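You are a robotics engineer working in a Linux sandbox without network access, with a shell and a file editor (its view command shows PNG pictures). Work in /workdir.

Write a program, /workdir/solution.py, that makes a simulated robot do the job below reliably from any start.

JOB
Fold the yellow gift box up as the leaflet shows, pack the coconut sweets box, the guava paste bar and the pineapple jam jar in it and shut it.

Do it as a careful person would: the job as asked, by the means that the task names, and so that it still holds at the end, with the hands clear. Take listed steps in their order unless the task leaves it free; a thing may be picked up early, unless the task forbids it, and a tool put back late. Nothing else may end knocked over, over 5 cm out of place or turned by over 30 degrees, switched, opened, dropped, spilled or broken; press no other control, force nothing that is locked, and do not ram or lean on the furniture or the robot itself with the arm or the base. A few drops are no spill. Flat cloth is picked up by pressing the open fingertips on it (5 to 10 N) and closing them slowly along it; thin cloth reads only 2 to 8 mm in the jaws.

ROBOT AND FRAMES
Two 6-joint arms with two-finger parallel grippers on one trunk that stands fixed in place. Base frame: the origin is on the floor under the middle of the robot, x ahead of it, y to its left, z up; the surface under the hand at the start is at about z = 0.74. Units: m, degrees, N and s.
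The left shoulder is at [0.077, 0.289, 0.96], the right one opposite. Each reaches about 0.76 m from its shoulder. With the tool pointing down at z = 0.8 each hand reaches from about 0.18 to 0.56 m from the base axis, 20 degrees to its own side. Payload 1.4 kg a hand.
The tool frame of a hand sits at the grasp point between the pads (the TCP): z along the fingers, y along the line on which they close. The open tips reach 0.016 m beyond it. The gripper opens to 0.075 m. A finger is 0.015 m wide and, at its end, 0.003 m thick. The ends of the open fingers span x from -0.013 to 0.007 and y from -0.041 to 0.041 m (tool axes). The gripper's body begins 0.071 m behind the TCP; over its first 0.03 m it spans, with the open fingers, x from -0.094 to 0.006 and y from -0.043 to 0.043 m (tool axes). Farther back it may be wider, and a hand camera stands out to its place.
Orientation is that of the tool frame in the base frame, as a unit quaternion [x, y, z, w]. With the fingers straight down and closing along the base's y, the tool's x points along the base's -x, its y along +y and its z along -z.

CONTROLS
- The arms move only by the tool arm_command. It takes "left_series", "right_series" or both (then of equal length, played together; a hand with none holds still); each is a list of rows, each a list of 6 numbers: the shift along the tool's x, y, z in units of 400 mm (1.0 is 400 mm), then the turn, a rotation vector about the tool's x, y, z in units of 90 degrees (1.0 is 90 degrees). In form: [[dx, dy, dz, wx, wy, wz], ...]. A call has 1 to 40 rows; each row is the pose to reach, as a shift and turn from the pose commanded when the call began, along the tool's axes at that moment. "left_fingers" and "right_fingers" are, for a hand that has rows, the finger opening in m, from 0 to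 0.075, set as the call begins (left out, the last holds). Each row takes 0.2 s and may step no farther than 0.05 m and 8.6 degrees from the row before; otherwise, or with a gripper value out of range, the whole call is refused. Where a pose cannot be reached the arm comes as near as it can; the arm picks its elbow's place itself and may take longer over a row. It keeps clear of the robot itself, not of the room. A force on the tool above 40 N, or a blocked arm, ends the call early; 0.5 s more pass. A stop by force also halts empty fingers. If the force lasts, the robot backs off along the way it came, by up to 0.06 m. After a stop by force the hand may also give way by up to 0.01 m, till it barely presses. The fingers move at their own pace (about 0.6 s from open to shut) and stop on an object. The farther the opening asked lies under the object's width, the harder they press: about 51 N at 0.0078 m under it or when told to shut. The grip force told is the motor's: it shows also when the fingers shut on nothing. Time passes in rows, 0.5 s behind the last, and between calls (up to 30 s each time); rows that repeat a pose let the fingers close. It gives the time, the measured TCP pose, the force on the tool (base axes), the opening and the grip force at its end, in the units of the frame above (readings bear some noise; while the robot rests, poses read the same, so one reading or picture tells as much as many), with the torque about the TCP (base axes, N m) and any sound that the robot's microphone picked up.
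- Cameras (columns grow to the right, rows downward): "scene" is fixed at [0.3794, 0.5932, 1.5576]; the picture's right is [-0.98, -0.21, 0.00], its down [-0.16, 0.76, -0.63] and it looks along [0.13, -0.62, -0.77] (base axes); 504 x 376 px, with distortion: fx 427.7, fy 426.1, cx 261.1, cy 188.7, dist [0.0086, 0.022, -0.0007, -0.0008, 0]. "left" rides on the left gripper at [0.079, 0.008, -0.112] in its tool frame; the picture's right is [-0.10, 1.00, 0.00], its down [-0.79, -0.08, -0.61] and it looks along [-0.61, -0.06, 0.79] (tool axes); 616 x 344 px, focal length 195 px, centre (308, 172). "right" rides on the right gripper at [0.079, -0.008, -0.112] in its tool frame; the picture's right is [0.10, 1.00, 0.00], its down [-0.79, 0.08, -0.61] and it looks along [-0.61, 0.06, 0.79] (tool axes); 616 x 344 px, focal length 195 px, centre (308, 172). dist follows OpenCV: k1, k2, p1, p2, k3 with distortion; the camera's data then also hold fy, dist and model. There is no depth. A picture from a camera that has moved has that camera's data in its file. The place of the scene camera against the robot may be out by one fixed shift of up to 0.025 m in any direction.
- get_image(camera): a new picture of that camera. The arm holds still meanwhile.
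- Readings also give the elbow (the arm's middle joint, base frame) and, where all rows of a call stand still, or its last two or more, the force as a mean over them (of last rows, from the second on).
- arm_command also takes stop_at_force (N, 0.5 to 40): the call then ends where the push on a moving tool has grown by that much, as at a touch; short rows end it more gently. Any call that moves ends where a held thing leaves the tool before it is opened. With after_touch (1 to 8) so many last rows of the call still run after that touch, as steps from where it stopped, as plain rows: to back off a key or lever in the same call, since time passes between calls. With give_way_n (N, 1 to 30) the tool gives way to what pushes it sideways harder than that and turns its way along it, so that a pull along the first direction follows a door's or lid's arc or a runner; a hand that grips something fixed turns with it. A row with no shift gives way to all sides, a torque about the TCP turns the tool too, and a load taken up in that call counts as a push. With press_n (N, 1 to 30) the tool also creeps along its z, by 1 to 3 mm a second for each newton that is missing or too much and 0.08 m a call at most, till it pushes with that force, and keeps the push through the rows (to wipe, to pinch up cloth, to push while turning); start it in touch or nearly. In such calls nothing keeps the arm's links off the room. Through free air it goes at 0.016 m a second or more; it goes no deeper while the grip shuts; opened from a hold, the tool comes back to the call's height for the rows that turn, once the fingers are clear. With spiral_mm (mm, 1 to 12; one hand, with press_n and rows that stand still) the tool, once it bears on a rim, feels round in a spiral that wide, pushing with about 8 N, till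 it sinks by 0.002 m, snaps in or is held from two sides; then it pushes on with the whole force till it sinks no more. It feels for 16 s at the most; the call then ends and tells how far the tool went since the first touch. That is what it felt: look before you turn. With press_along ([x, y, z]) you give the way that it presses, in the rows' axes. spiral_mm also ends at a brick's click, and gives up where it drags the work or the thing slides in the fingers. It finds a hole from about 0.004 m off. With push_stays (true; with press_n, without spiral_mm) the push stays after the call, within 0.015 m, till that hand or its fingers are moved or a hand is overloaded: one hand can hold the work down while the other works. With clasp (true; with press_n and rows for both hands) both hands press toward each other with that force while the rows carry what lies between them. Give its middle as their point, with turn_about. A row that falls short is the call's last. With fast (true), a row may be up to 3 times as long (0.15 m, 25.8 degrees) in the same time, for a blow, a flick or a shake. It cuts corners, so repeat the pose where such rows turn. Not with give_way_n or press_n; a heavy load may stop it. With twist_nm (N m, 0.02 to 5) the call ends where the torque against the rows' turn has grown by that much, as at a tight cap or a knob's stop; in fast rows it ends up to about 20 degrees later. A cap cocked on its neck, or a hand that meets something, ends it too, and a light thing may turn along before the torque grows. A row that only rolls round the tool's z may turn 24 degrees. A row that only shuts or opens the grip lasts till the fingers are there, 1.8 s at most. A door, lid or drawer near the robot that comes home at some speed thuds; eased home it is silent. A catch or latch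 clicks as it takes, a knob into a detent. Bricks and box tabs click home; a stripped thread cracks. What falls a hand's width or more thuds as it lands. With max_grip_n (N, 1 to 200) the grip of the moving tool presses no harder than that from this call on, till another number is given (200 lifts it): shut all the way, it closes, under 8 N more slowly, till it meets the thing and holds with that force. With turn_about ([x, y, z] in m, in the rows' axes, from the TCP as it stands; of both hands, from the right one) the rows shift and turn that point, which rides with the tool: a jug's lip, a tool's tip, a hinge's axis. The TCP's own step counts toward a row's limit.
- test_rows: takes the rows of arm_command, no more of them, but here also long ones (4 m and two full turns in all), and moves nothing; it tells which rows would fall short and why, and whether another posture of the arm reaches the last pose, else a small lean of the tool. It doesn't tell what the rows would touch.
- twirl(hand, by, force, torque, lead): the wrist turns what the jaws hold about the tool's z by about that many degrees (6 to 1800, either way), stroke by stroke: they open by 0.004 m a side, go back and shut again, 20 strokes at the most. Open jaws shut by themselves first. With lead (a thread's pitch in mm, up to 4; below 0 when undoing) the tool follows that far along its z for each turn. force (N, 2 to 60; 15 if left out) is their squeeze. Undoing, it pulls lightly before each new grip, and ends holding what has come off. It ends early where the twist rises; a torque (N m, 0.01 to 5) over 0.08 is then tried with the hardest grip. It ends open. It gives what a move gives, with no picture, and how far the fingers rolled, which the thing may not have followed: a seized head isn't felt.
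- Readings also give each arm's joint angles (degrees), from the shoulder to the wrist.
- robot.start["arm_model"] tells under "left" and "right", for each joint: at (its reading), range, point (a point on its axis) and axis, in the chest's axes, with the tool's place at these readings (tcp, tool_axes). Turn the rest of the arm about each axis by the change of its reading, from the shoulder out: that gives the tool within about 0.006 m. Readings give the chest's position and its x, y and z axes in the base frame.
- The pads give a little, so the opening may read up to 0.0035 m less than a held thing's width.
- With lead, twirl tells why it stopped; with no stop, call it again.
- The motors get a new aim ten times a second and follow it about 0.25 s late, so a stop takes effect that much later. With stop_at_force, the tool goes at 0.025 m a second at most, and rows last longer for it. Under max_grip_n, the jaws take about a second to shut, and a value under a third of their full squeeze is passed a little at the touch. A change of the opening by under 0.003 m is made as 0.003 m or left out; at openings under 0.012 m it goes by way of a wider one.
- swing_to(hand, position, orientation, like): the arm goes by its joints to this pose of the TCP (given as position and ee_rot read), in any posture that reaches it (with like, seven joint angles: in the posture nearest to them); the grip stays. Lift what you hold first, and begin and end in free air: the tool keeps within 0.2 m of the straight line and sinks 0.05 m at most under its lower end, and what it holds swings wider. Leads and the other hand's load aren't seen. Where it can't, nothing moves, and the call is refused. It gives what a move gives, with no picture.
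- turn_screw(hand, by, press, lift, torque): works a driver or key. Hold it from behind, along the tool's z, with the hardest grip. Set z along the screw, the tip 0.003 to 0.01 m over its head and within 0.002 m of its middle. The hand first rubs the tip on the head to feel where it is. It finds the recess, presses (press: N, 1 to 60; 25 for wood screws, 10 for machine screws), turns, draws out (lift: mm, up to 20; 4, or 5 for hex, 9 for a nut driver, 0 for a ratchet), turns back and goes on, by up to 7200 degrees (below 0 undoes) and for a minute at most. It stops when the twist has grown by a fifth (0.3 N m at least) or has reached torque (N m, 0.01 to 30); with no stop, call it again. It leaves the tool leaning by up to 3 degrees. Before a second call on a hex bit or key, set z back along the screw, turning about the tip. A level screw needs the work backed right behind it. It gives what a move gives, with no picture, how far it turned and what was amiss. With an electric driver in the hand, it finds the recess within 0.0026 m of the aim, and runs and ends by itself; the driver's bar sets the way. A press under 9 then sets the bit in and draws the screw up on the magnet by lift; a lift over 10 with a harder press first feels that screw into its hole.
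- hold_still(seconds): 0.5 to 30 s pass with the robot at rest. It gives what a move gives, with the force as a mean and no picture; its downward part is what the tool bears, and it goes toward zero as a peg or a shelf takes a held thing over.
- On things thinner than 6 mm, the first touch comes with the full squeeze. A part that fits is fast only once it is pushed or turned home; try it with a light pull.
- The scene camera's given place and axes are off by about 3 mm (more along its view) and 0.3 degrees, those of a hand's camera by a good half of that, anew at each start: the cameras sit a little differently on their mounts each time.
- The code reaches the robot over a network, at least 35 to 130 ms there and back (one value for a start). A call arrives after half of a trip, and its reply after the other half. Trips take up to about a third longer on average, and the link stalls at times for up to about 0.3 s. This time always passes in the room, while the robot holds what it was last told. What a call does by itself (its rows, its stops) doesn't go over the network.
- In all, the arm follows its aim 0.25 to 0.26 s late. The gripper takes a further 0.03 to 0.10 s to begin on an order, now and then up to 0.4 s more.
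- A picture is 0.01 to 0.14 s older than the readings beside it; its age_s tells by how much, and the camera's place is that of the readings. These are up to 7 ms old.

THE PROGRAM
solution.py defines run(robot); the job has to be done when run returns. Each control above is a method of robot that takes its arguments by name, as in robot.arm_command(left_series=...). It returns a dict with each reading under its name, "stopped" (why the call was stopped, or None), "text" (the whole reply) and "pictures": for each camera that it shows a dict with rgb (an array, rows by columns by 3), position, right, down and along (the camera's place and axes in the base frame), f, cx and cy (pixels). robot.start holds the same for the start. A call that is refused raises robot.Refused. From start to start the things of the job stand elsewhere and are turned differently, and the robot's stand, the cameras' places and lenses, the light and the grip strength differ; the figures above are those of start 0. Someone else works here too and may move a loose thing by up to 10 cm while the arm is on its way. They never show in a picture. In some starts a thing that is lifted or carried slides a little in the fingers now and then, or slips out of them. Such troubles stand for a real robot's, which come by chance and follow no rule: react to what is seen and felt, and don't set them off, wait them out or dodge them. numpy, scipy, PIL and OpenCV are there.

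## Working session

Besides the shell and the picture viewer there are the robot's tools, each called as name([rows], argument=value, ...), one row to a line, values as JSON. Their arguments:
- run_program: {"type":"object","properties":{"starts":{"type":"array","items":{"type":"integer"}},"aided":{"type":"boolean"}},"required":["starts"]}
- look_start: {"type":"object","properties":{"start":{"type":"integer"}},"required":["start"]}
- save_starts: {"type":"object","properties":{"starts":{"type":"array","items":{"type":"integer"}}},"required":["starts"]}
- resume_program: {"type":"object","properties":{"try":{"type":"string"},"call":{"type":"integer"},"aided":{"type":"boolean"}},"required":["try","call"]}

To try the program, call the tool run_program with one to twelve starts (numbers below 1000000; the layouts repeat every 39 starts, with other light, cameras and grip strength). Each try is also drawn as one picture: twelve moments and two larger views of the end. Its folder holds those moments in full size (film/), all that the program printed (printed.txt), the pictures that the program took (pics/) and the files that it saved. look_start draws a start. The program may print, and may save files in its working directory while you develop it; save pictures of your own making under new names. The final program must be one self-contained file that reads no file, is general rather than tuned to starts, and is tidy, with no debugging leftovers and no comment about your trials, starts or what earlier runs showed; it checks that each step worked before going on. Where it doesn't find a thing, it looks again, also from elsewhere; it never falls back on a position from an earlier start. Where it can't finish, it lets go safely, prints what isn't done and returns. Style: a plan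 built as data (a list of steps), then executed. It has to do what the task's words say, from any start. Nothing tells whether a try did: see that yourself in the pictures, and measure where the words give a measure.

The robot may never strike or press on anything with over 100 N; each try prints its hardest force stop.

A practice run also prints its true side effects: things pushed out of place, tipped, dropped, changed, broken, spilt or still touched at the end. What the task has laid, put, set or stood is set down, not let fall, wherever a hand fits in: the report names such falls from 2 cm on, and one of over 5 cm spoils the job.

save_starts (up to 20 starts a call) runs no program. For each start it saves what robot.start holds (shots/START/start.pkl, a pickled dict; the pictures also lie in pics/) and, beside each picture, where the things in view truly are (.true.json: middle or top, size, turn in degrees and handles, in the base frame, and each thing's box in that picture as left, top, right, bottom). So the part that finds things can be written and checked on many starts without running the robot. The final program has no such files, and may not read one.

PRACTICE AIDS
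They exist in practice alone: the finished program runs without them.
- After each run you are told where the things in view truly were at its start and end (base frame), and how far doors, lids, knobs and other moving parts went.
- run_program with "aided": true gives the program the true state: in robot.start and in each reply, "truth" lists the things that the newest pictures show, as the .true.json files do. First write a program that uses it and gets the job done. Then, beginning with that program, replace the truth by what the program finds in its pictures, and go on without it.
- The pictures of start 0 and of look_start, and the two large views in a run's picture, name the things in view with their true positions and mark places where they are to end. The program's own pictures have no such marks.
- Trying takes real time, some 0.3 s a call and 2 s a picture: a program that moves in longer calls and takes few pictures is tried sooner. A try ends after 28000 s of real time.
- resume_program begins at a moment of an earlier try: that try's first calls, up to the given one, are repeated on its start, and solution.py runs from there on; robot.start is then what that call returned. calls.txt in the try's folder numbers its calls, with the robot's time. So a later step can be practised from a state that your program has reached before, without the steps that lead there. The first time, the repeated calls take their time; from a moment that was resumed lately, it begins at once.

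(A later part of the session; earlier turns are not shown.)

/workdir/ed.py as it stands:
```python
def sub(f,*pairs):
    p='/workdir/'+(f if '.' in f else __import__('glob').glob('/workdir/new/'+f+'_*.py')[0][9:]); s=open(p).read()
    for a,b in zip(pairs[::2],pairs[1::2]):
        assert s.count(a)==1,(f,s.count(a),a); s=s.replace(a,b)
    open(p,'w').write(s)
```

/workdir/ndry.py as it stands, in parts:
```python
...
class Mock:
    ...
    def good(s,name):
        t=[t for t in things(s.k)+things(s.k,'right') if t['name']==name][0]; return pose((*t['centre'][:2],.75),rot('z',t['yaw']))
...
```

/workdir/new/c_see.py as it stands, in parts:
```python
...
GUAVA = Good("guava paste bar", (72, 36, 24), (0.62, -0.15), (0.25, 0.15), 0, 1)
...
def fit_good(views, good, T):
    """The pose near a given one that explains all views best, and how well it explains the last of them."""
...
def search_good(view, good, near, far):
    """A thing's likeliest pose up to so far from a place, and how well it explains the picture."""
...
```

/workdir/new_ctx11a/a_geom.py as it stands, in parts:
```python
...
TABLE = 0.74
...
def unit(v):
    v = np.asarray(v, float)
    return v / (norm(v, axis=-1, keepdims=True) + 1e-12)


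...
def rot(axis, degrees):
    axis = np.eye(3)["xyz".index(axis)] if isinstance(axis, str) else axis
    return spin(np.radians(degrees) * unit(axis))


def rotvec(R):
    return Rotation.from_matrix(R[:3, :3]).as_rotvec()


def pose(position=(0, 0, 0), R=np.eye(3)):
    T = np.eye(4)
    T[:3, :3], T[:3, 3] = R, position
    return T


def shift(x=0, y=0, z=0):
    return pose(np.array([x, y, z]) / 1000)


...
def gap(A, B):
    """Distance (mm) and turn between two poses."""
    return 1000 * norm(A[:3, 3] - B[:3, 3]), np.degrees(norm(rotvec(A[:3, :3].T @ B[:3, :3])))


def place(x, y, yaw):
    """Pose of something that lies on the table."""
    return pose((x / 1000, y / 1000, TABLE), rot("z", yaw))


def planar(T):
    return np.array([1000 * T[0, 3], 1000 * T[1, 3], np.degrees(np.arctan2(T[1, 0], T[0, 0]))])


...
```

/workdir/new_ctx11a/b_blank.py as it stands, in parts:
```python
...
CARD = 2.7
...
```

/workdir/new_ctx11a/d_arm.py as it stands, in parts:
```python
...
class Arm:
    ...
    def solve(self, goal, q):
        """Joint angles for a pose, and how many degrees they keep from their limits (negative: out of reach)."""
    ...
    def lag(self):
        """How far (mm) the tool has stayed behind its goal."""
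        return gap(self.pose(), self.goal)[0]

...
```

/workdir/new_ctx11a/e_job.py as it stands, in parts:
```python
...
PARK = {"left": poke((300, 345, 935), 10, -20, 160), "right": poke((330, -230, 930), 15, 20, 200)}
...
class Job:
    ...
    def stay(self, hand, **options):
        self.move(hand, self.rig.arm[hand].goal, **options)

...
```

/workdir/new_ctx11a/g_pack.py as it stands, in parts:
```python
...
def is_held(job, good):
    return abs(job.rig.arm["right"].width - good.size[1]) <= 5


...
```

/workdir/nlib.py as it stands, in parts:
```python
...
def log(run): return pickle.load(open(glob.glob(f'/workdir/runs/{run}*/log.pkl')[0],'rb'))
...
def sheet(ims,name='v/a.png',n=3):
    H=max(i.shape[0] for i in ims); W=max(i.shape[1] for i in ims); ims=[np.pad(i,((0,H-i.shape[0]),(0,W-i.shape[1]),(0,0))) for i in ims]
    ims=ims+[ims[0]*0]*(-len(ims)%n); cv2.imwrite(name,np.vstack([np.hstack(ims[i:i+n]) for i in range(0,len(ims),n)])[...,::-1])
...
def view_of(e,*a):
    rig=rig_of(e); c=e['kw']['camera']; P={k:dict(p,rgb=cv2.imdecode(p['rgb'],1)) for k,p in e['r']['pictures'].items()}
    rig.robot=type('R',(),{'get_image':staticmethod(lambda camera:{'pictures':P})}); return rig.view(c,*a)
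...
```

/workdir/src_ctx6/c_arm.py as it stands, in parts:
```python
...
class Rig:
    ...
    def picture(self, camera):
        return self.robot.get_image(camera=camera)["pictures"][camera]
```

```bash
cd /workdir && cat new/h_shut.py new/i_plan.py new/z_dev.py; cat nmk; cat nlib.py; cat ed.py
```

```text
# ------------------------------------------------------------------ shutting

def fold_tuck(job):
    """Pinch the tuck flap and roll it toward the front."""
    def at(angle, tilt=0, r=34):
        return job.crease("tuck") @ jaws(angle, r, -28, -28, -1, 0, angle + tilt)

    job.approach("right", lambda: at(job.angle["tuck"] + 5, 20, 72), 34)
    start, back = job.angle["tuck"] + 5, job.box[:3, 0]
    job.move("right", at(start, 10), step=12)
    job.shut_on_card("right")
    job.angle["lid"] = 3
    job.move("right", [at(a) for a in np.linspace(start, 88, 6)[1:3]], push=back * 1.8)
    job.move("right", [at(a) for a in np.linspace(start, 88, 6)[3:]], push=back * 2.2, hold=2)
    job.rig.wait(15)
    job.move("right", [at(70), at(55)], push=NO_PUSH)
    job.stay("right", opening=26, hold=2)
    job.move("right", at(55, r=75), step=15)
    job.angle["tuck"] = 52
    job.look("tuck")


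def on_lid(lid, r):
    """Point on the lid's outer face, in the box."""
    return np.array([57.5, 10, 53.4]) + r * way(90 + lid) + CARD / 2 * way(lid)


def on_tuck(lid, tuck, off=0):
    return on_lid(lid, 108.5) - CARD / 2 * way(lid) + 29 * way(90 + lid + tuck) + (CARD / 2 + off) * way(lid + tuck)


def straddle(job, near, far, lean=None, opening=None):
    """Hand pose and opening with one fingertip at a point and the other at, or toward, a point farther back."""
    span = far - near
    lean = np.degrees(np.arctan2(span[2], span[0])) if lean is None else lean
    opening = opening or norm(span)
    fingers = rot(way(lean), -np.interp(lean, (-24, 30), (22, 0))) @ way(lean - 90)
    return job.box @ aim(near, fingers, (0, 1, 0), -opening / 2), opening


def moment(angle, rest):
    """What a crease takes to be bent to an angle (N mm)."""
    return min((3.7 if rest > 20 else 8) * (angle - rest) + 20, 130 + 0.5 * angle)


def shut_lid(job):
    """Squeeze the tuck flap against the lid, and swing both down till the flap is inside the front wall."""
    def wide(lid, tuck, lean=-24, off=0):
        return straddle(job, on_tuck(lid, tuck, off), on_lid(lid, 82.5), lean, 44)[0]

    job.approach("left", lambda: wide(job.angle["lid"], job.angle["tuck"], -5, 40), 44)
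    start, rest, turn = job.angle["lid"], job.angle["tuck"], job.box[:3, :3]
    job.move("left", wide(start, rest, off=12))
    for lid, tuck in ((start, rest), (start + 3, max(rest, 70)), (start + 5, 88), (start + 5, 103)):
        lever = 29 * way(90 + lid + tuck)
        levers = np.array([lever, lever + 108.5 * way(90 + lid)])
        u, z = np.linalg.solve(np.c_[-levers[:, 2], levers[:, 0]], [moment(tuck, rest), moment(lid, start)])
        job.move("left", wide(lid, tuck), push=turn @ (u, 0, z), step=8)
    for lid, tuck, along in ((14, 112, 7), (14, 126, 8), (14, 140, 8), (30, 140, 4.5), (45, 140, 3), (60, 140, 2), (72, 140, 1.5)):
        swing = (lid > 14) * moment(lid, start) / 130
        lid = max(lid, start + 8)
        job.move("left", *straddle(job, on_tuck(lid, tuck), on_lid(lid, 82.5)),
                 turn @ (-along * way(90 + lid) - swing * way(lid)), step=8, max_grip_n=30)
        if job.rig.arm["left"].lag() > 22:
            job.move("left", *straddle(job, on_tuck(14, 126), on_lid(14, 82.5)), NO_PUSH, step=8)
            job.move("left", [wide(14, 103), wide(14, 80, off=12), wide(14, 50, -5, 40)], 44, step=8)
            raise Trouble("the lid is caught on its way")
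    for u, z, lid, force in ((-40, 58, 75, 2), (-50, 60, 75, 2.2), (-62, 63, 76, 2.4), (-75, 66, 77, 2.6), (-79, 62, 84, 3.5),
                             (-80, 56, 91, 5), (-80, 56, 91, 9)):
        job.move("left", *straddle(job, np.array([u, 10, z]), on_lid(lid, 82.5)), (0, 0, -force), step=6)
    job.rig.wait(5)
    job.move("left", shift(z=70) @ job.rig.arm["left"].goal, push=NO_PUSH)
    job.angle.update(lid=89, tuck=90)
    job.park("left")
    job.look("lid")


def press_lid(job):
    """Press on the lid near its front edge with the fingertips."""
    def at(height):
        return job.box @ poke((-35, 0, height), 20, 0, 180)

    job.approach("right", lambda: at(125), 0)
    job.move("right", at(70))
    job.move("right", at(53), push=(0, 0, -8), step=4, hold=5)
    job.move("right", at(125), push=NO_PUSH)
    job.park("right")
    job.look("lid")


# ------------------------------------------------------------------ the plan

ATTEMPTS = 3

# A step's action runs with the box at a place; grip brings it there and, if held is set, holds it meanwhile.
# The step is done once its creases stand at least at the given angles.
Step = namedtuple("Step", "text action arguments grip place held creases", defaults=((), None, None, True, {}))
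HELD_LEFT = dict(grip=FRONT["left"], place=place(435, 212, 5))
HELD_RIGHT = dict(grip=FRONT["right"], place=place(450, 155, 5))
PACKING = dict(place=place(410, 110, 32), held=False)

PLAN = [
    Step("measure the arms", measure_arms),
    Step("start the front wall's crease", start_front, creases={"front": 28}),
    Step("raise the front wall", raise_front, creases={"front": 40}),
    Step("raise the back wall", raise_back, (), TURNING, place(378, 255, -90), creases={"back": 83}),
    Step("turn the box toward the robot", Job.release, (), TURNING, place(445, 195, -5)),
    *[Step(f"fold the {ear} in", fold_flap, (ear,), **hold, creases={ear: 55})
      for side, hold in (("right", HELD_LEFT), ("left", HELD_RIGHT)) for ear in (side + " back ear", side + " front ear")],
    Step("raise the left wall", raise_side, ("left",), **HELD_RIGHT, creases={"left outer": 25}),
    Step("lock the left wall", lock_side, ("left",), **HELD_RIGHT),
    Step("raise the right wall", raise_side, ("right",), **HELD_LEFT, creases={"right outer": 25}),
    Step("lock the right wall", lock_side, ("right",), **HELD_LEFT),
    Step("pack the coconut sweets box", pack, (COCONUT,), FRONT["left"], **PACKING),
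    Step("pack the guava paste bar", pack, (GUAVA,), SIDE, **PACKING),
    Step("pack the pineapple jam jar", pack, (JAR,), SIDE, **PACKING),
    Step("turn the box back", Job.release, (), SIDE, place(400, 30, 0)),
    Step("fold the right wing in", fold_flap, ("right wing",), LID["left"], place(400, 30, 0), creases={"right wing": 78}),
    Step("fold the left wing in", fold_flap, ("left wing",), LID["right"], place(400, 30, 0), creases={"left wing": 78}),
    Step("fold the tuck flap", fold_tuck, (), SIDE, place(430, 120, -10), creases={"tuck": 38}),
    Step("shut the lid", shut_lid, (), SIDE, place(415, 125, 45), False, {"lid": 78, "tuck": 38}),
    Step("press the lid home", press_lid, creases={"lid": 84}),
]


def prepare(job, step):
    if step.grip and (step.held or np.any(np.greater(gap(job.box, step.place), (25, 8)))):
        job.hold(step.grip, step.place)
    if not step.held:
        job.clear()


def check(job, step):
    for name, least in step.creases.items():
        if job.angle[name] < least:
            raise Trouble(f"the {name} crease stands at only {job.angle[name]:.0f} degrees")


def attempt(job, step):
    """Try a step once, and tell whether it is done. After a trouble, let go and see how far it has come."""
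    try:
        prepare(job, step)
        step.action(job, *step.arguments)
        check(job, step)
        return True
    except Trouble as trouble:
        print(f"{step.text}: {trouble}")
    job.withdraw()
    if step.creases:
        with suppress(Trouble):
            job.look(*step.creases)
            check(job, step)
            return True
    return False


def run(robot):
    job = Job(robot)
    for k, step in enumerate(PLAN):
        if not any(attempt(job, step) for _ in range(ATTEMPTS)):
            print("Not done:", "; ".join(step.text for step in PLAN[k:]))
            return
    job.withdraw()
    print("The box is folded, packed and shut.")
# ---- development aids
import pickle, time
NAMES={'front':'front wall','back':'back wall','lid':'lid','tuck':'tuck flap'}
for _w in HANDS: NAMES.update({_w+' front ear':_w+' front ear',_w+' back ear':_w+' back ear',_w+' outer':_w+' outer wall',_w+' top':_w+' wall top',_w+' inner':_w+' inner wall',_w+' wing':_w+' lid wing'})
def short(k): return k if ' ' not in k else k[0].upper()+''.join(w[0] for w in k.split()[1:])
def true_angles(things):
    T={t['name']:t for t in things or []}; return {k:T['yellow gift box '+v]['now'] for k,v in NAMES.items() if 'yellow gift box '+v in T}
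def true_box(things):
    T={t['name']:t for t in things or []}; P=[];Q=[]
    known={'front wall':(-56.5,0),'back wall':(56.5,0),'left outer wall':(0,98.2),'right outer wall':(0,-98.2)}
    for n,p in known.items():
        if 'yellow gift box '+n in T: P.append(p); Q.append(T['yellow gift box '+n]['pivot'][:2])
    if 'yellow gift box' in T: P.append((0,0)); Q.append(T['yellow gift box']['centre'][:2])
    if len(P)<2: return None
    P=np.array(P)@[1,1j];Q=np.array(Q)@[1,1j]*1000
    a=np.angle(np.sum((Q-Q.mean())*np.conj(P-P.mean()))); t=Q.mean()-P.mean()*np.exp(1j*a)
    return place(t.real,t.imag,np.degrees(a))
import sys
DETAIL=[]
def both(*a): note(*a); print(*a)
def note(*a): DETAIL.append(' '.join(map(str,a)))
np.set_printoptions(precision=2, suppress=True, linewidth=200)
class Spy:
    def __init__(s,robot): s.robot=robot; s.start=robot.start; s.Refused=robot.Refused; s.log=[]; s.n=0; s.truth=robot.start.get('truth'); s.job=None; s.marks={}; s.step=''; s.t=0
    def __getattr__(s,name):
        def call(**kw):
            r=getattr(s.robot,name)(**kw); s.n+=1; s.truth=r.get('truth',s.truth); s.t=r.get('t',s.t)
            f=sys._getframe(1); where=[]
            while f: where+=[(f.f_code.co_name,f.f_lineno)]; f=f.f_back
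            where=[w for w in where if w[0] not in('call','follow','move','stay','<listcomp>','<genexpr>','view','wait')]; where=where[:[w[0] for w in where].index('attempt')] if 'attempt' in [w[0] for w in where] else where[:1]
            J=s.job; e=dict(n=s.n,name=name,step=s.step,where=where,r=dict(r),kw={k:v for k,v in kw.items() if not k.endswith('series')})
            if 'pictures' in r: e['r']['pictures']={c:dict(p,rgb=cv2.imencode('.png',p['rgb'])[1]) for c,p in r['pictures'].items()}
            if J: e.update(gauge=getattr(J,'gauge',np.eye(4)),box=J.box,angle=dict(J.angle),loose=set(J.loose),grip=J.grip and tuple(J.grip),scene=J.rig.scene,arm={h:dict(goal=a.goal,errors=a.errors.copy(),heading=a.heading,q=a.q,push=a.push,width=a.width,mount=a.mount) for h,a in J.rig.arm.items()})
            s.log.append(e)
            if r.get('stopped') or 'out of reach' in r['text']: note('  !',s.n,(r['stopped'] or 'reach')[:50],where[-1:])
            return r
        return call
    def save(s): open('detail.txt','w').write('\n'.join(DETAIL)+'\n'); pickle.dump(s.log,open('log.pkl','wb')); pickle.dump(s.marks,open('marks.pkl','wb'))
def angles_text(A,names=None): return ' '.join('%s%.0f'%(short(k),v) for k,v in A.items() if (abs(v)>1.5 if names is None else k in names))
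GRIPS=lambda: [*FRONT.values(),TURNING,SIDE,*LID.values()]
class Dev(Job):
    def look(s,*changed):
        spy=s.rig.robot
        if type(spy.robot).__name__=='Mock': s.loose.update(changed); s.angle['front']=max(s.angle['front'],41*('front' in changed)); return
        Job.look(s,*changed); B=true_box(spy.truth); A=true_angles(spy.truth)
        if B is not None:
            s.gauge=getattr(s,'gauge',np.eye(4)); d=planar(s.box)-planar(s.gauge@B); bad={k:s.angle[k]-v for k,v in A.items() if abs(s.angle[k]-v)>(5 if k in('front','back','lid','tuck') else 25 if k not in changed else 18)}
            if norm(d[:2])>6 or abs(d[2])>2 or bad: note('  look',spy.n,d.round(),angles_text(bad))
_search,_fit=search_good,fit_good
def _report(kind,good,T,score):
    J=SPY[0].job; J.gauge=getattr(J,'gauge',np.eye(4)); t=[t for t in SPY[0].truth or [] if t['name']==good.name]
    d=np.r_[1000*(T[:3,3]-apply(J.gauge,t[0]['centre']))+(0,0,good.size[2]/2),0 if good is JAR else (planar(T)[2]-t[0]['yaw']+90)%180-90].round().astype(int).tolist() if t else None
    if score<.6 or d and norm(d[:2])>7: note('  ',kind,SPY[0].n,good.name[:4],'%.2f'%score,d)
def search_good(view,good,near,far):
    if SPY and type(SPY[0].robot).__name__=='Mock': return (near if far<=40 else SPY[0].robot.good(good.name)),1
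    r=_search(view,good,near,far)
    if SPY and far!=40: _report('search',good,*r)
    return r
def fit_good(views,good,T):
    if SPY and type(SPY[0].robot).__name__=='Mock': return T,1
    r=_fit(views,good,T)
    if SPY and len(views)>1: _report('fit',good,*r)
    return r
SPY=[]
def freeze(J): return pickle.dumps(dict(job={k:(tuple(v) if k=='grip' and v else v) for k,v in J.__dict__.items() if k!='rig'},rig={k:v for k,v in J.rig.__dict__.items() if k not in('robot','reply','arm')},arm={h:dict(a.__dict__) for h,a in J.rig.arm.items()}))
def thaw(spy,blob):
    S=pickle.loads(blob); J=Dev.__new__(Dev); J.__dict__.update(S['job']); J.rig=rig=Rig.__new__(Rig); rig.__dict__.update(S['rig'],robot=spy,reply=spy.start,arm={})
    if J.grip: J.grip=next((g for g in GRIPS() if tuple(g)[:2]+tuple(g)[3:6]==J.grip[:2]+J.grip[3:6]),None) or Grip(*J.grip)
    for h,d in S['arm'].items(): rig.arm[h]=Arm.__new__(Arm); rig.arm[h].__dict__.update(d)
    return J
def dev_run(robot,last=99,run=None,first=0,attempts=3,at=None):
    spy=Spy(robot); SPY.append(spy)
    if run: spy.n,blob=pickle.load(open(f'/workdir/runs/{run}/marks.pkl','rb'))[first]; J=thaw(spy,blob)
    else: J=Dev(spy)
    if at:
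        e=next(e for e in pickle.load(open(f'/workdir/runs/{run}/log.pkl','rb')) if e['n']==at); J.box,J.angle,J.loose,J.grip=e['box'],e['angle'],e['loose'],None; spy.n=at; spy.job=J; J.rig.clicks=0
        for h,a in J.rig.arm.items(): a.read(spy.start); a.heading=e['arm'][h]['heading']
        J.rig.resync(HANDS)
    spy.job=J
    try:
        for k,step in list(enumerate(PLAN))[first:last+1]:
            spy.step=k; spy.marks[k]=(spy.n,freeze(J)); before=true_angles(spy.truth)
            for _ in range(attempts):
                ok=attempt(J,step); B=true_box(spy.truth); A=true_angles(spy.truth)
                if k==0 and B is not None: J.gauge=J.box@inv(B); note('gauge',planar(J.box)-planar(B),J.edge)
                (note if ok else both)(k,'ok' if ok else 'FAIL','n%d t%d'%(spy.n,spy.t),'' if B is None else '(%d,%d,%d)'%tuple(planar(B)),angles_text(A,[n for n in A if abs(A[n]-before.get(n,A[n]))>2 or n in step.creases]))
                if ok: break
            else: return
            spy.marks[k+1]=(spy.n,freeze(J))
        if last==99: J.withdraw(); print('END',spy.n,spy.t,'lid est %.1f'%J.angle['lid'])
    finally: spy.save()
#!/bin/bash
# ./nmk "last=3,run='070_start1',first=2" : dev build;  ./nmk final : tidy build
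cd /workdir
if [ "$1" = final ]; then cat new/[a-y]_*.py > solution.py; else (cat new/*.py; echo "def run(robot): dev_run(robot,$1)") > solution.py; fi
python3 -m py_compile solution.py; date
python3 - "$1" <<'P'
import sys,re,pickle
m=re.search(r"run='(\w+)',first=(\d+)",sys.argv[1])
if m: print('resume',m[1],pickle.load(open(f'/workdir/runs/{m[1]}/marks.pkl','rb'))[int(m[2])][0])
P
"""offline helpers for the new sources"""
import glob,sys,os,json,pickle,time
for _f in sorted(glob.glob('/workdir/new/*.py')): exec(compile(open(_f).read(),_f,'exec'))
np.set_printoptions(precision=2, suppress=True, linewidth=200)
def start(s): return pickle.load(open(f'/workdir/shots/{s}/start.pkl','rb'))
def log(run): return pickle.load(open(glob.glob(f'/workdir/runs/{run}*/log.pkl')[0],'rb'))
def things(s,cam='scene'): return json.load(open(glob.glob(f'/workdir/shots/{s}/pics/*{cam}.true.json')[0]))['things']
def sheet(ims,name='v/a.png',n=3):
    H=max(i.shape[0] for i in ims); W=max(i.shape[1] for i in ims); ims=[np.pad(i,((0,H-i.shape[0]),(0,W-i.shape[1]),(0,0))) for i in ims]
    ims=ims+[ims[0]*0]*(-len(ims)%n); cv2.imwrite(name,np.vstack([np.hstack(ims[i:i+n]) for i in range(0,len(ims),n)])[...,::-1])
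def overlay(view,box,angle,k=1,text=''):
    im=cv2.resize(view.picture['rgb'],None,fx=k,fy=k,interpolation=cv2.INTER_AREA if k<1 else cv2.INTER_CUBIC)
    px,ah=view.project(rims(box,angle)[1])
    for p in (px[ah]+.5)*k-.5:
        if 0<=p[0]<im.shape[1]-1 and 0<=p[1]<im.shape[0]-1: im[int(p[1]+.5),int(p[0]+.5)]=(0,0,255)
    cv2.putText(im,text,(4,14),0,.45,(255,0,255),1); return im
_S7=start(7)
def rig_of(e):
    rig=Rig.__new__(Rig); rig.arm={h:Arm(_S7,h) for h in HANDS}; rig.scene=e['scene']
    for h,d in e['arm'].items(): rig.arm[h].__dict__.update(d); rig.arm[h].errors=np.r_[d['errors'],0,0,0][:17]
    return rig
def view_of(e,*a):
    rig=rig_of(e); c=e['kw']['camera']; P={k:dict(p,rgb=cv2.imdecode(p['rgb'],1)) for k,p in e['r']['pictures'].items()}
    rig.robot=type('R',(),{'get_image':staticmethod(lambda camera:{'pictures':P})}); return rig.view(c,*a)
def truth_of(e): return true_box(e['r']['truth']),true_angles(e['r']['truth'])
def sub(f,*pairs):
    p='/workdir/'+(f if '.' in f else __import__('glob').glob('/workdir/new/'+f+'_*.py')[0][9:]); s=open(p).read()
    for a,b in zip(pairs[::2],pairs[1::2]):
        assert s.count(a)==1,(f,s.count(a),a); s=s.replace(a,b)
    open(p,'w').write(s)
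```

```bash
cd /workdir && cp -r new new_ctx12a && python3 - <<'E'
from ed import sub
sub('d','''        """The links' angles for a true pose, and their leeway."""
        return self.solve(pose(-self.errors[14:]) @ goal, links)
''','''        """The links' angles for a true pose, and their leeway. An arm that would be overstretched stops a little short."""
        for short in range(0, 31, 3):
            found, leeway = self.solve(pose(short / 1000 * unit(self.points[1] - goal[:3, 3]) - self.errors[14:]) @ goal, links)
            if leeway > -90 and found[2] > np.radians(15):
                break
        return found, leeway - short
''')
sub('e','''                elif gap(arm.goal, PARK[hand])[0] > 1:
                    self.stay(hand, opening=max''','''                elif gap(arm.goal, PARK[hand])[0] > 1:
                    arm.goal = arm.pose()
                    self.stay(hand, opening=max''')
sub('g','''    while is_held(job, good) and arm.lag() < 12:
''','''    arm.goal = arm.pose()
    while is_held(job, good) and arm.pose()[2, 3] < arm.goal[2, 3] + 0.008:
''','''job.box @ shift(3, good.slot, CARD)''','''job.box @ shift(6, good.slot, CARD)''',
'''np.abs(foot[:, :2] - (3, 0)) < (48, 83)''','''np.abs(foot[:, :2] - (5, 0)) < (52, 83)''')
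E
cat ul.py lu.py wa.py; sed -n 1,60p runs/096_start225/detail.txt; cat runs/096_start225/printed.txt
```

```text
"""unaided trace: python3 ul.py RUN lo hi hand"""
from nlib import *
L=log(sys.argv[1]); lo,hi=map(int,sys.argv[2:4]); h=sys.argv[4]
for e in L:
    if lo<=e['n']<=hi:
        w='%s:%d'%e['where'][-1] if e['where'] else ''
        if e['name']=='get_image':
            if e['kw']['camera']=='left': print(e['n'],w,'look; box',planar(e['box']).round(),angles_text(e['angle'],['lid','tuck','left wing','right wing']))
            continue
        rig=rig_of(e); a=rig.arm[h]; a.read(e['r']); B=inv(e['box']); p=apply(B@a.pose(),TIP)*1000; g=apply(B@a.goal,TIP)*1000
        print(e['n'],e['name'][:5],w,'tip',p.round().astype(int),'goal',g.round().astype(int),'w%.1f/%s f%.0f'%(a.width,'%.0f'%(1000*e['kw'][h+'_fingers']) if h+'_fingers' in e['kw'] else '-',e['r'][h+'_grip_force']),(e['r']['stopped'] or '')[11:60])
"""python3 lu.py RUN n1,n2: show the pictures of the looks that begin at calls n with the estimate made from them"""
from nlib import *
L={e['n']:e for e in log(sys.argv[1])}; ims=[]
for n in map(int,sys.argv[2].split(',')):
    after=L.get(n+3,L[n]); 
    for k in (n,n+1,n+2):
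        v=view_of(L[k]); ims.append(overlay(v,after['box'],after['angle'],1,str(k)) if len(sys.argv)<4 else v.picture['rgb'])
sheet(ims)
"""where the goods stood after being set down"""
from nlib import *
for r in sorted(sum((glob.glob('runs/'+p) for p in sys.argv[1:]),[])):
    out=[]
    for e in log(r[5:]):
        if e['name']=='get_image' and e['step'] in(13,14,15) and [w[0] for w in e['where']]==['pack']:
            v=view_of(e); g=PLAN[e['step']].arguments[0]; T,s=search_good(v,g,e['box']@shift(3,g.slot,CARD),30); p=planar(inv(e['box'])@T)-(3,g.slot,0)
            out.append('%s %.2f (%.0f,%.0f,%.0f)'%(g.name[0],s,p[0],p[1],0 if g is JAR else (p[2]+90)%180-90))
    print(r[5:],*out,sep='  ')
0 ok n41 t69  
1 ok n85 t130  
2 ok n108 t158  
3 ok n159 t254  
4 ok n176 t280  
5 ok n204 t320  
6 ok n220 t342  
7 ok n252 t390  
8 ok n268 t412  
9 ok n283 t432  
10 ok n324 t487  
11 ok n354 t526  
  ! 372 stopped in row 3 (right hand): the held thing left [('lock_side', 1205)]
12 ok n396 t576  
   search 408 coco 0.51 None
   search 410 coco 0.07 None
   search 412 coco 0.09 None
   search 414 coco 0.19 None
13 ok n435 t642  
  ! 446 stopped in row 8 (right hand): the held thing left [('pack', 1328)]
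14 FAIL n450 t676  
   search 452 guav 0.41 None
   search 454 guav 0.56 None
   fit 457 guav 0.29 None
14 FAIL n460 t696  
   search 462 guav 0.45 None
   search 464 guav 0.53 None
   search 466 guav 0.24 None
   search 468 guav 0.43 None
   fit 471 guav 0.30 None
14 FAIL n474 t728  
pack the guava paste bar: the move was stopped: stopped in row 8 (right hand): the held thing left the tool; the commanded pose is now the measured one
14 FAIL n450 t676  
pack the guava paste bar: the guava paste bar is no longer in its place
14 FAIL n460 t696  
pack the guava paste bar: the guava paste bar is no longer in its place
14 FAIL n474 t728  
```

```bash
cd /workdir && cat > wc.py <<'E'
from nlib import *
L={e['n']:e for e in log('096_start225')}
ims=[]
for n in (452,454,457,471):
    v=view_of(L[n]); ims.append(v.picture['rgb'])
sheet(ims,n=2)
E
python3 wc.py; ls runs/096_start225; cat runs/096_start225/*.txt | grep -i guava | head
```

```text
calls.txt
detail.txt
film
film.png
log.pkl
marks.pkl
pics
printed.txt
solution.py
pack the guava paste bar: the move was stopped: stopped in row 8 (right hand): the held thing left the tool; the commanded pose is now the measured one
pack the guava paste bar: the guava paste bar is no longer in its place
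pack the guava paste bar: the guava paste bar is no longer in its place
```

View /workdir/v/a.png

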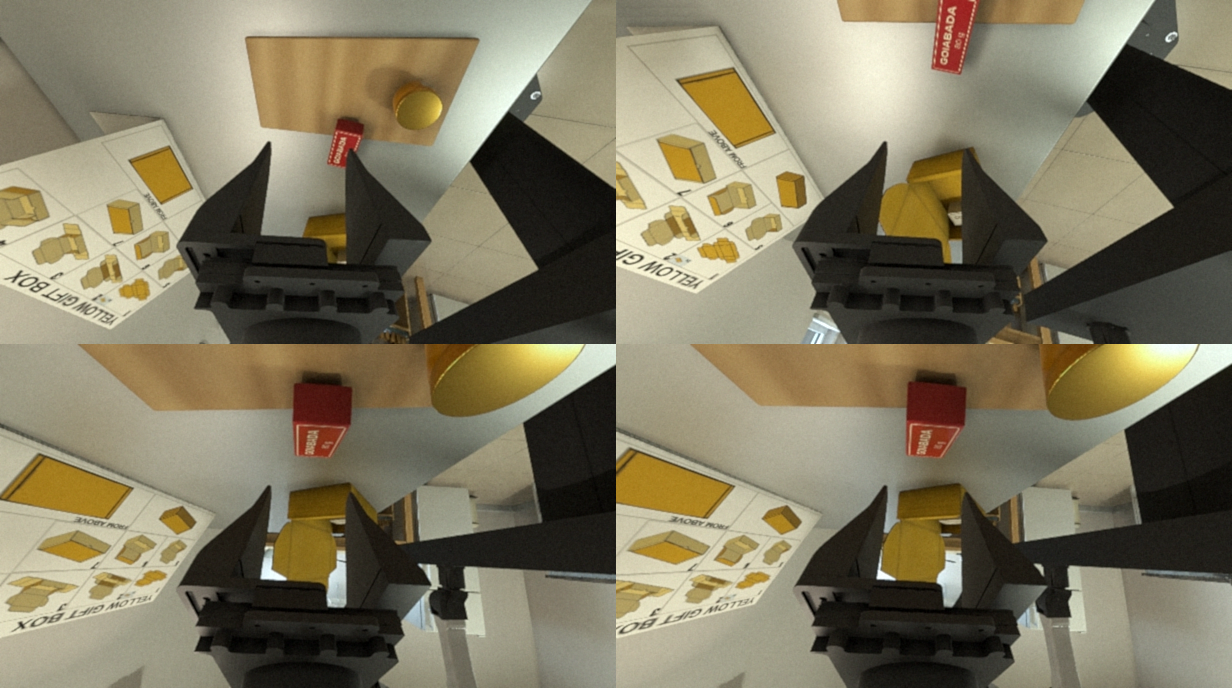

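```bash
cd /workdir && cat > wc.py <<'E'
from nlib import *
L={e['n']:e for e in log('096_start225')}
V={n:view_of(L[n]) for n in (452,454,457,462,464,468,471)}
def show(T): return planar(T).round().tolist(), round(1000*T[2,3]-740), np.degrees(rotvec(inv(place(*planar(T)))@T)).round().tolist()
for a,c in ((454,457),(464,471)):
    T,s=search_good(V[a],GUAVA,pose((0.48,-0.06,0.745)),140); print('search',show(T),s)
    F,s=fit_good([V[a],V[c]],GUAVA,T); print('level',show(F),round(s,2))
    for ax in 'xy':
        for ang in (-16,-12,-8,8,12,16):
            t=time.time(); G=T@pose(R=rot(ax,ang)); G[2,3]=TABLE+.005
            F,s=fit_good([V[a],V[c]],GUAVA,G); s0=fit_good([V[a]],GUAVA,F)[1]; print(' ',ax,ang,show(F),round(s,2),round(s0,2),round(time.time()-t,2))
    print('close search',*(lambda r:(show(r[0]),r[1]))(search_good(V[c],GUAVA,T,40)))
E
python3 wc.py
```

```text
search ([474.0, -142.0, 87.0], 3, [0.0, 0.0, 0.0]) 0.563900146884893
level ([474.0, -140.0, 89.0], -1, [0.0, 0.0, 0.0]) 0.29
  x -16 ([475.0, -142.0, 80.0], 2, [-16.0, -0.0, 0.0]) 0.27 0.47 0.18
  x -12 ([478.0, -140.0, 89.0], 0, [-12.0, -0.0, 0.0]) 0.24 0.53 0.18
  x -8 ([477.0, -145.0, 88.0], 0, [-8.0, -0.0, 0.0]) 0.28 0.55 0.17
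  x 8 ([471.0, -140.0, 89.0], 0, [8.0, 0.0, 0.0]) 0.3 0.48 0.17
  x 12 ([470.0, -140.0, 89.0], 0, [12.0, 0.0, 0.0]) 0.29 0.45 0.19
  x 16 ([468.0, -142.0, 92.0], 2, [16.0, 0.0, 0.0]) 0.24 0.43 0.18
  y -16 ([474.0, -138.0, 88.0], 2, [0.0, -16.0, 0.0]) 0.21 0.58 0.18
  y -12 ([473.0, -141.0, 88.0], 8, [0.0, -12.0, 0.0]) 0.24 0.53 0.18
  y -8 ([473.0, -142.0, 87.0], 6, [0.0, -8.0, 0.0]) 0.24 0.55 0.18
  y 8 ([472.0, -144.0, 86.0], 5, [-0.0, 8.0, 0.0]) 0.35 0.58 0.19
  y 12 ([472.0, -144.0, 87.0], 4, [-0.0, 12.0, 0.0]) 0.4 0.59 0.18
  y 16 ([472.0, -145.0, 87.0], 5, [-0.0, 16.0, 0.0]) 0.42 0.61 0.2
close search ([471.0, -159.0, 82.0], 8, [0.0, 0.0, 0.0]) 0.36560003487424353
search ([474.0, -145.0, 87.0], 6, [0.0, 0.0, 0.0]) 0.5356635534173643
level ([474.0, -144.0, 87.0], 2, [0.0, 0.0, 0.0]) 0.27
  x -16 ([473.0, -142.0, 81.0], 2, [-16.0, -0.0, 0.0]) 0.31 0.37 0.16
  x -12 ([478.0, -145.0, 87.0], 4, [-12.0, -0.0, 0.0]) 0.25 0.52 0.18
  x -8 ([476.0, -144.0, 88.0], 2, [-8.0, -0.0, 0.0]) 0.27 0.5 0.16
  x 8 ([470.0, -144.0, 88.0], 2, [8.0, 0.0, 0.0]) 0.29 0.48 0.17
  x 12 ([468.0, -144.0, 85.0], 4, [12.0, 0.0, 0.0]) 0.29 0.44 0.17
  x 16 ([469.0, -141.0, 92.0], 0, [16.0, 0.0, 0.0]) 0.21 0.41 0.15
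  y -16 ([472.0, -140.0, 88.0], 9, [0.0, -16.0, 0.0]) 0.28 0.52 0.15
  y -12 ([472.0, -140.0, 87.0], 8, [0.0, -12.0, 0.0]) 0.3 0.54 0.17
  y -8 ([474.0, -140.0, 87.0], 4, [0.0, -8.0, 0.0]) 0.26 0.56 0.19
  y 8 ([473.0, -142.0, 86.0], 8, [-0.0, 8.0, 0.0]) 0.38 0.55 0.2
  y 12 ([472.0, -144.0, 87.0], 5, [-0.0, 12.0, 0.0]) 0.5 0.58 0.2
  y 16 ([472.0, -145.0, 85.0], 5, [-0.0, 16.0, 0.0]) 0.44 0.62 0.22
close search ([471.0, -152.0, 85.0], 3, [0.0, 0.0, 0.0]) 0.38201591329984613
```

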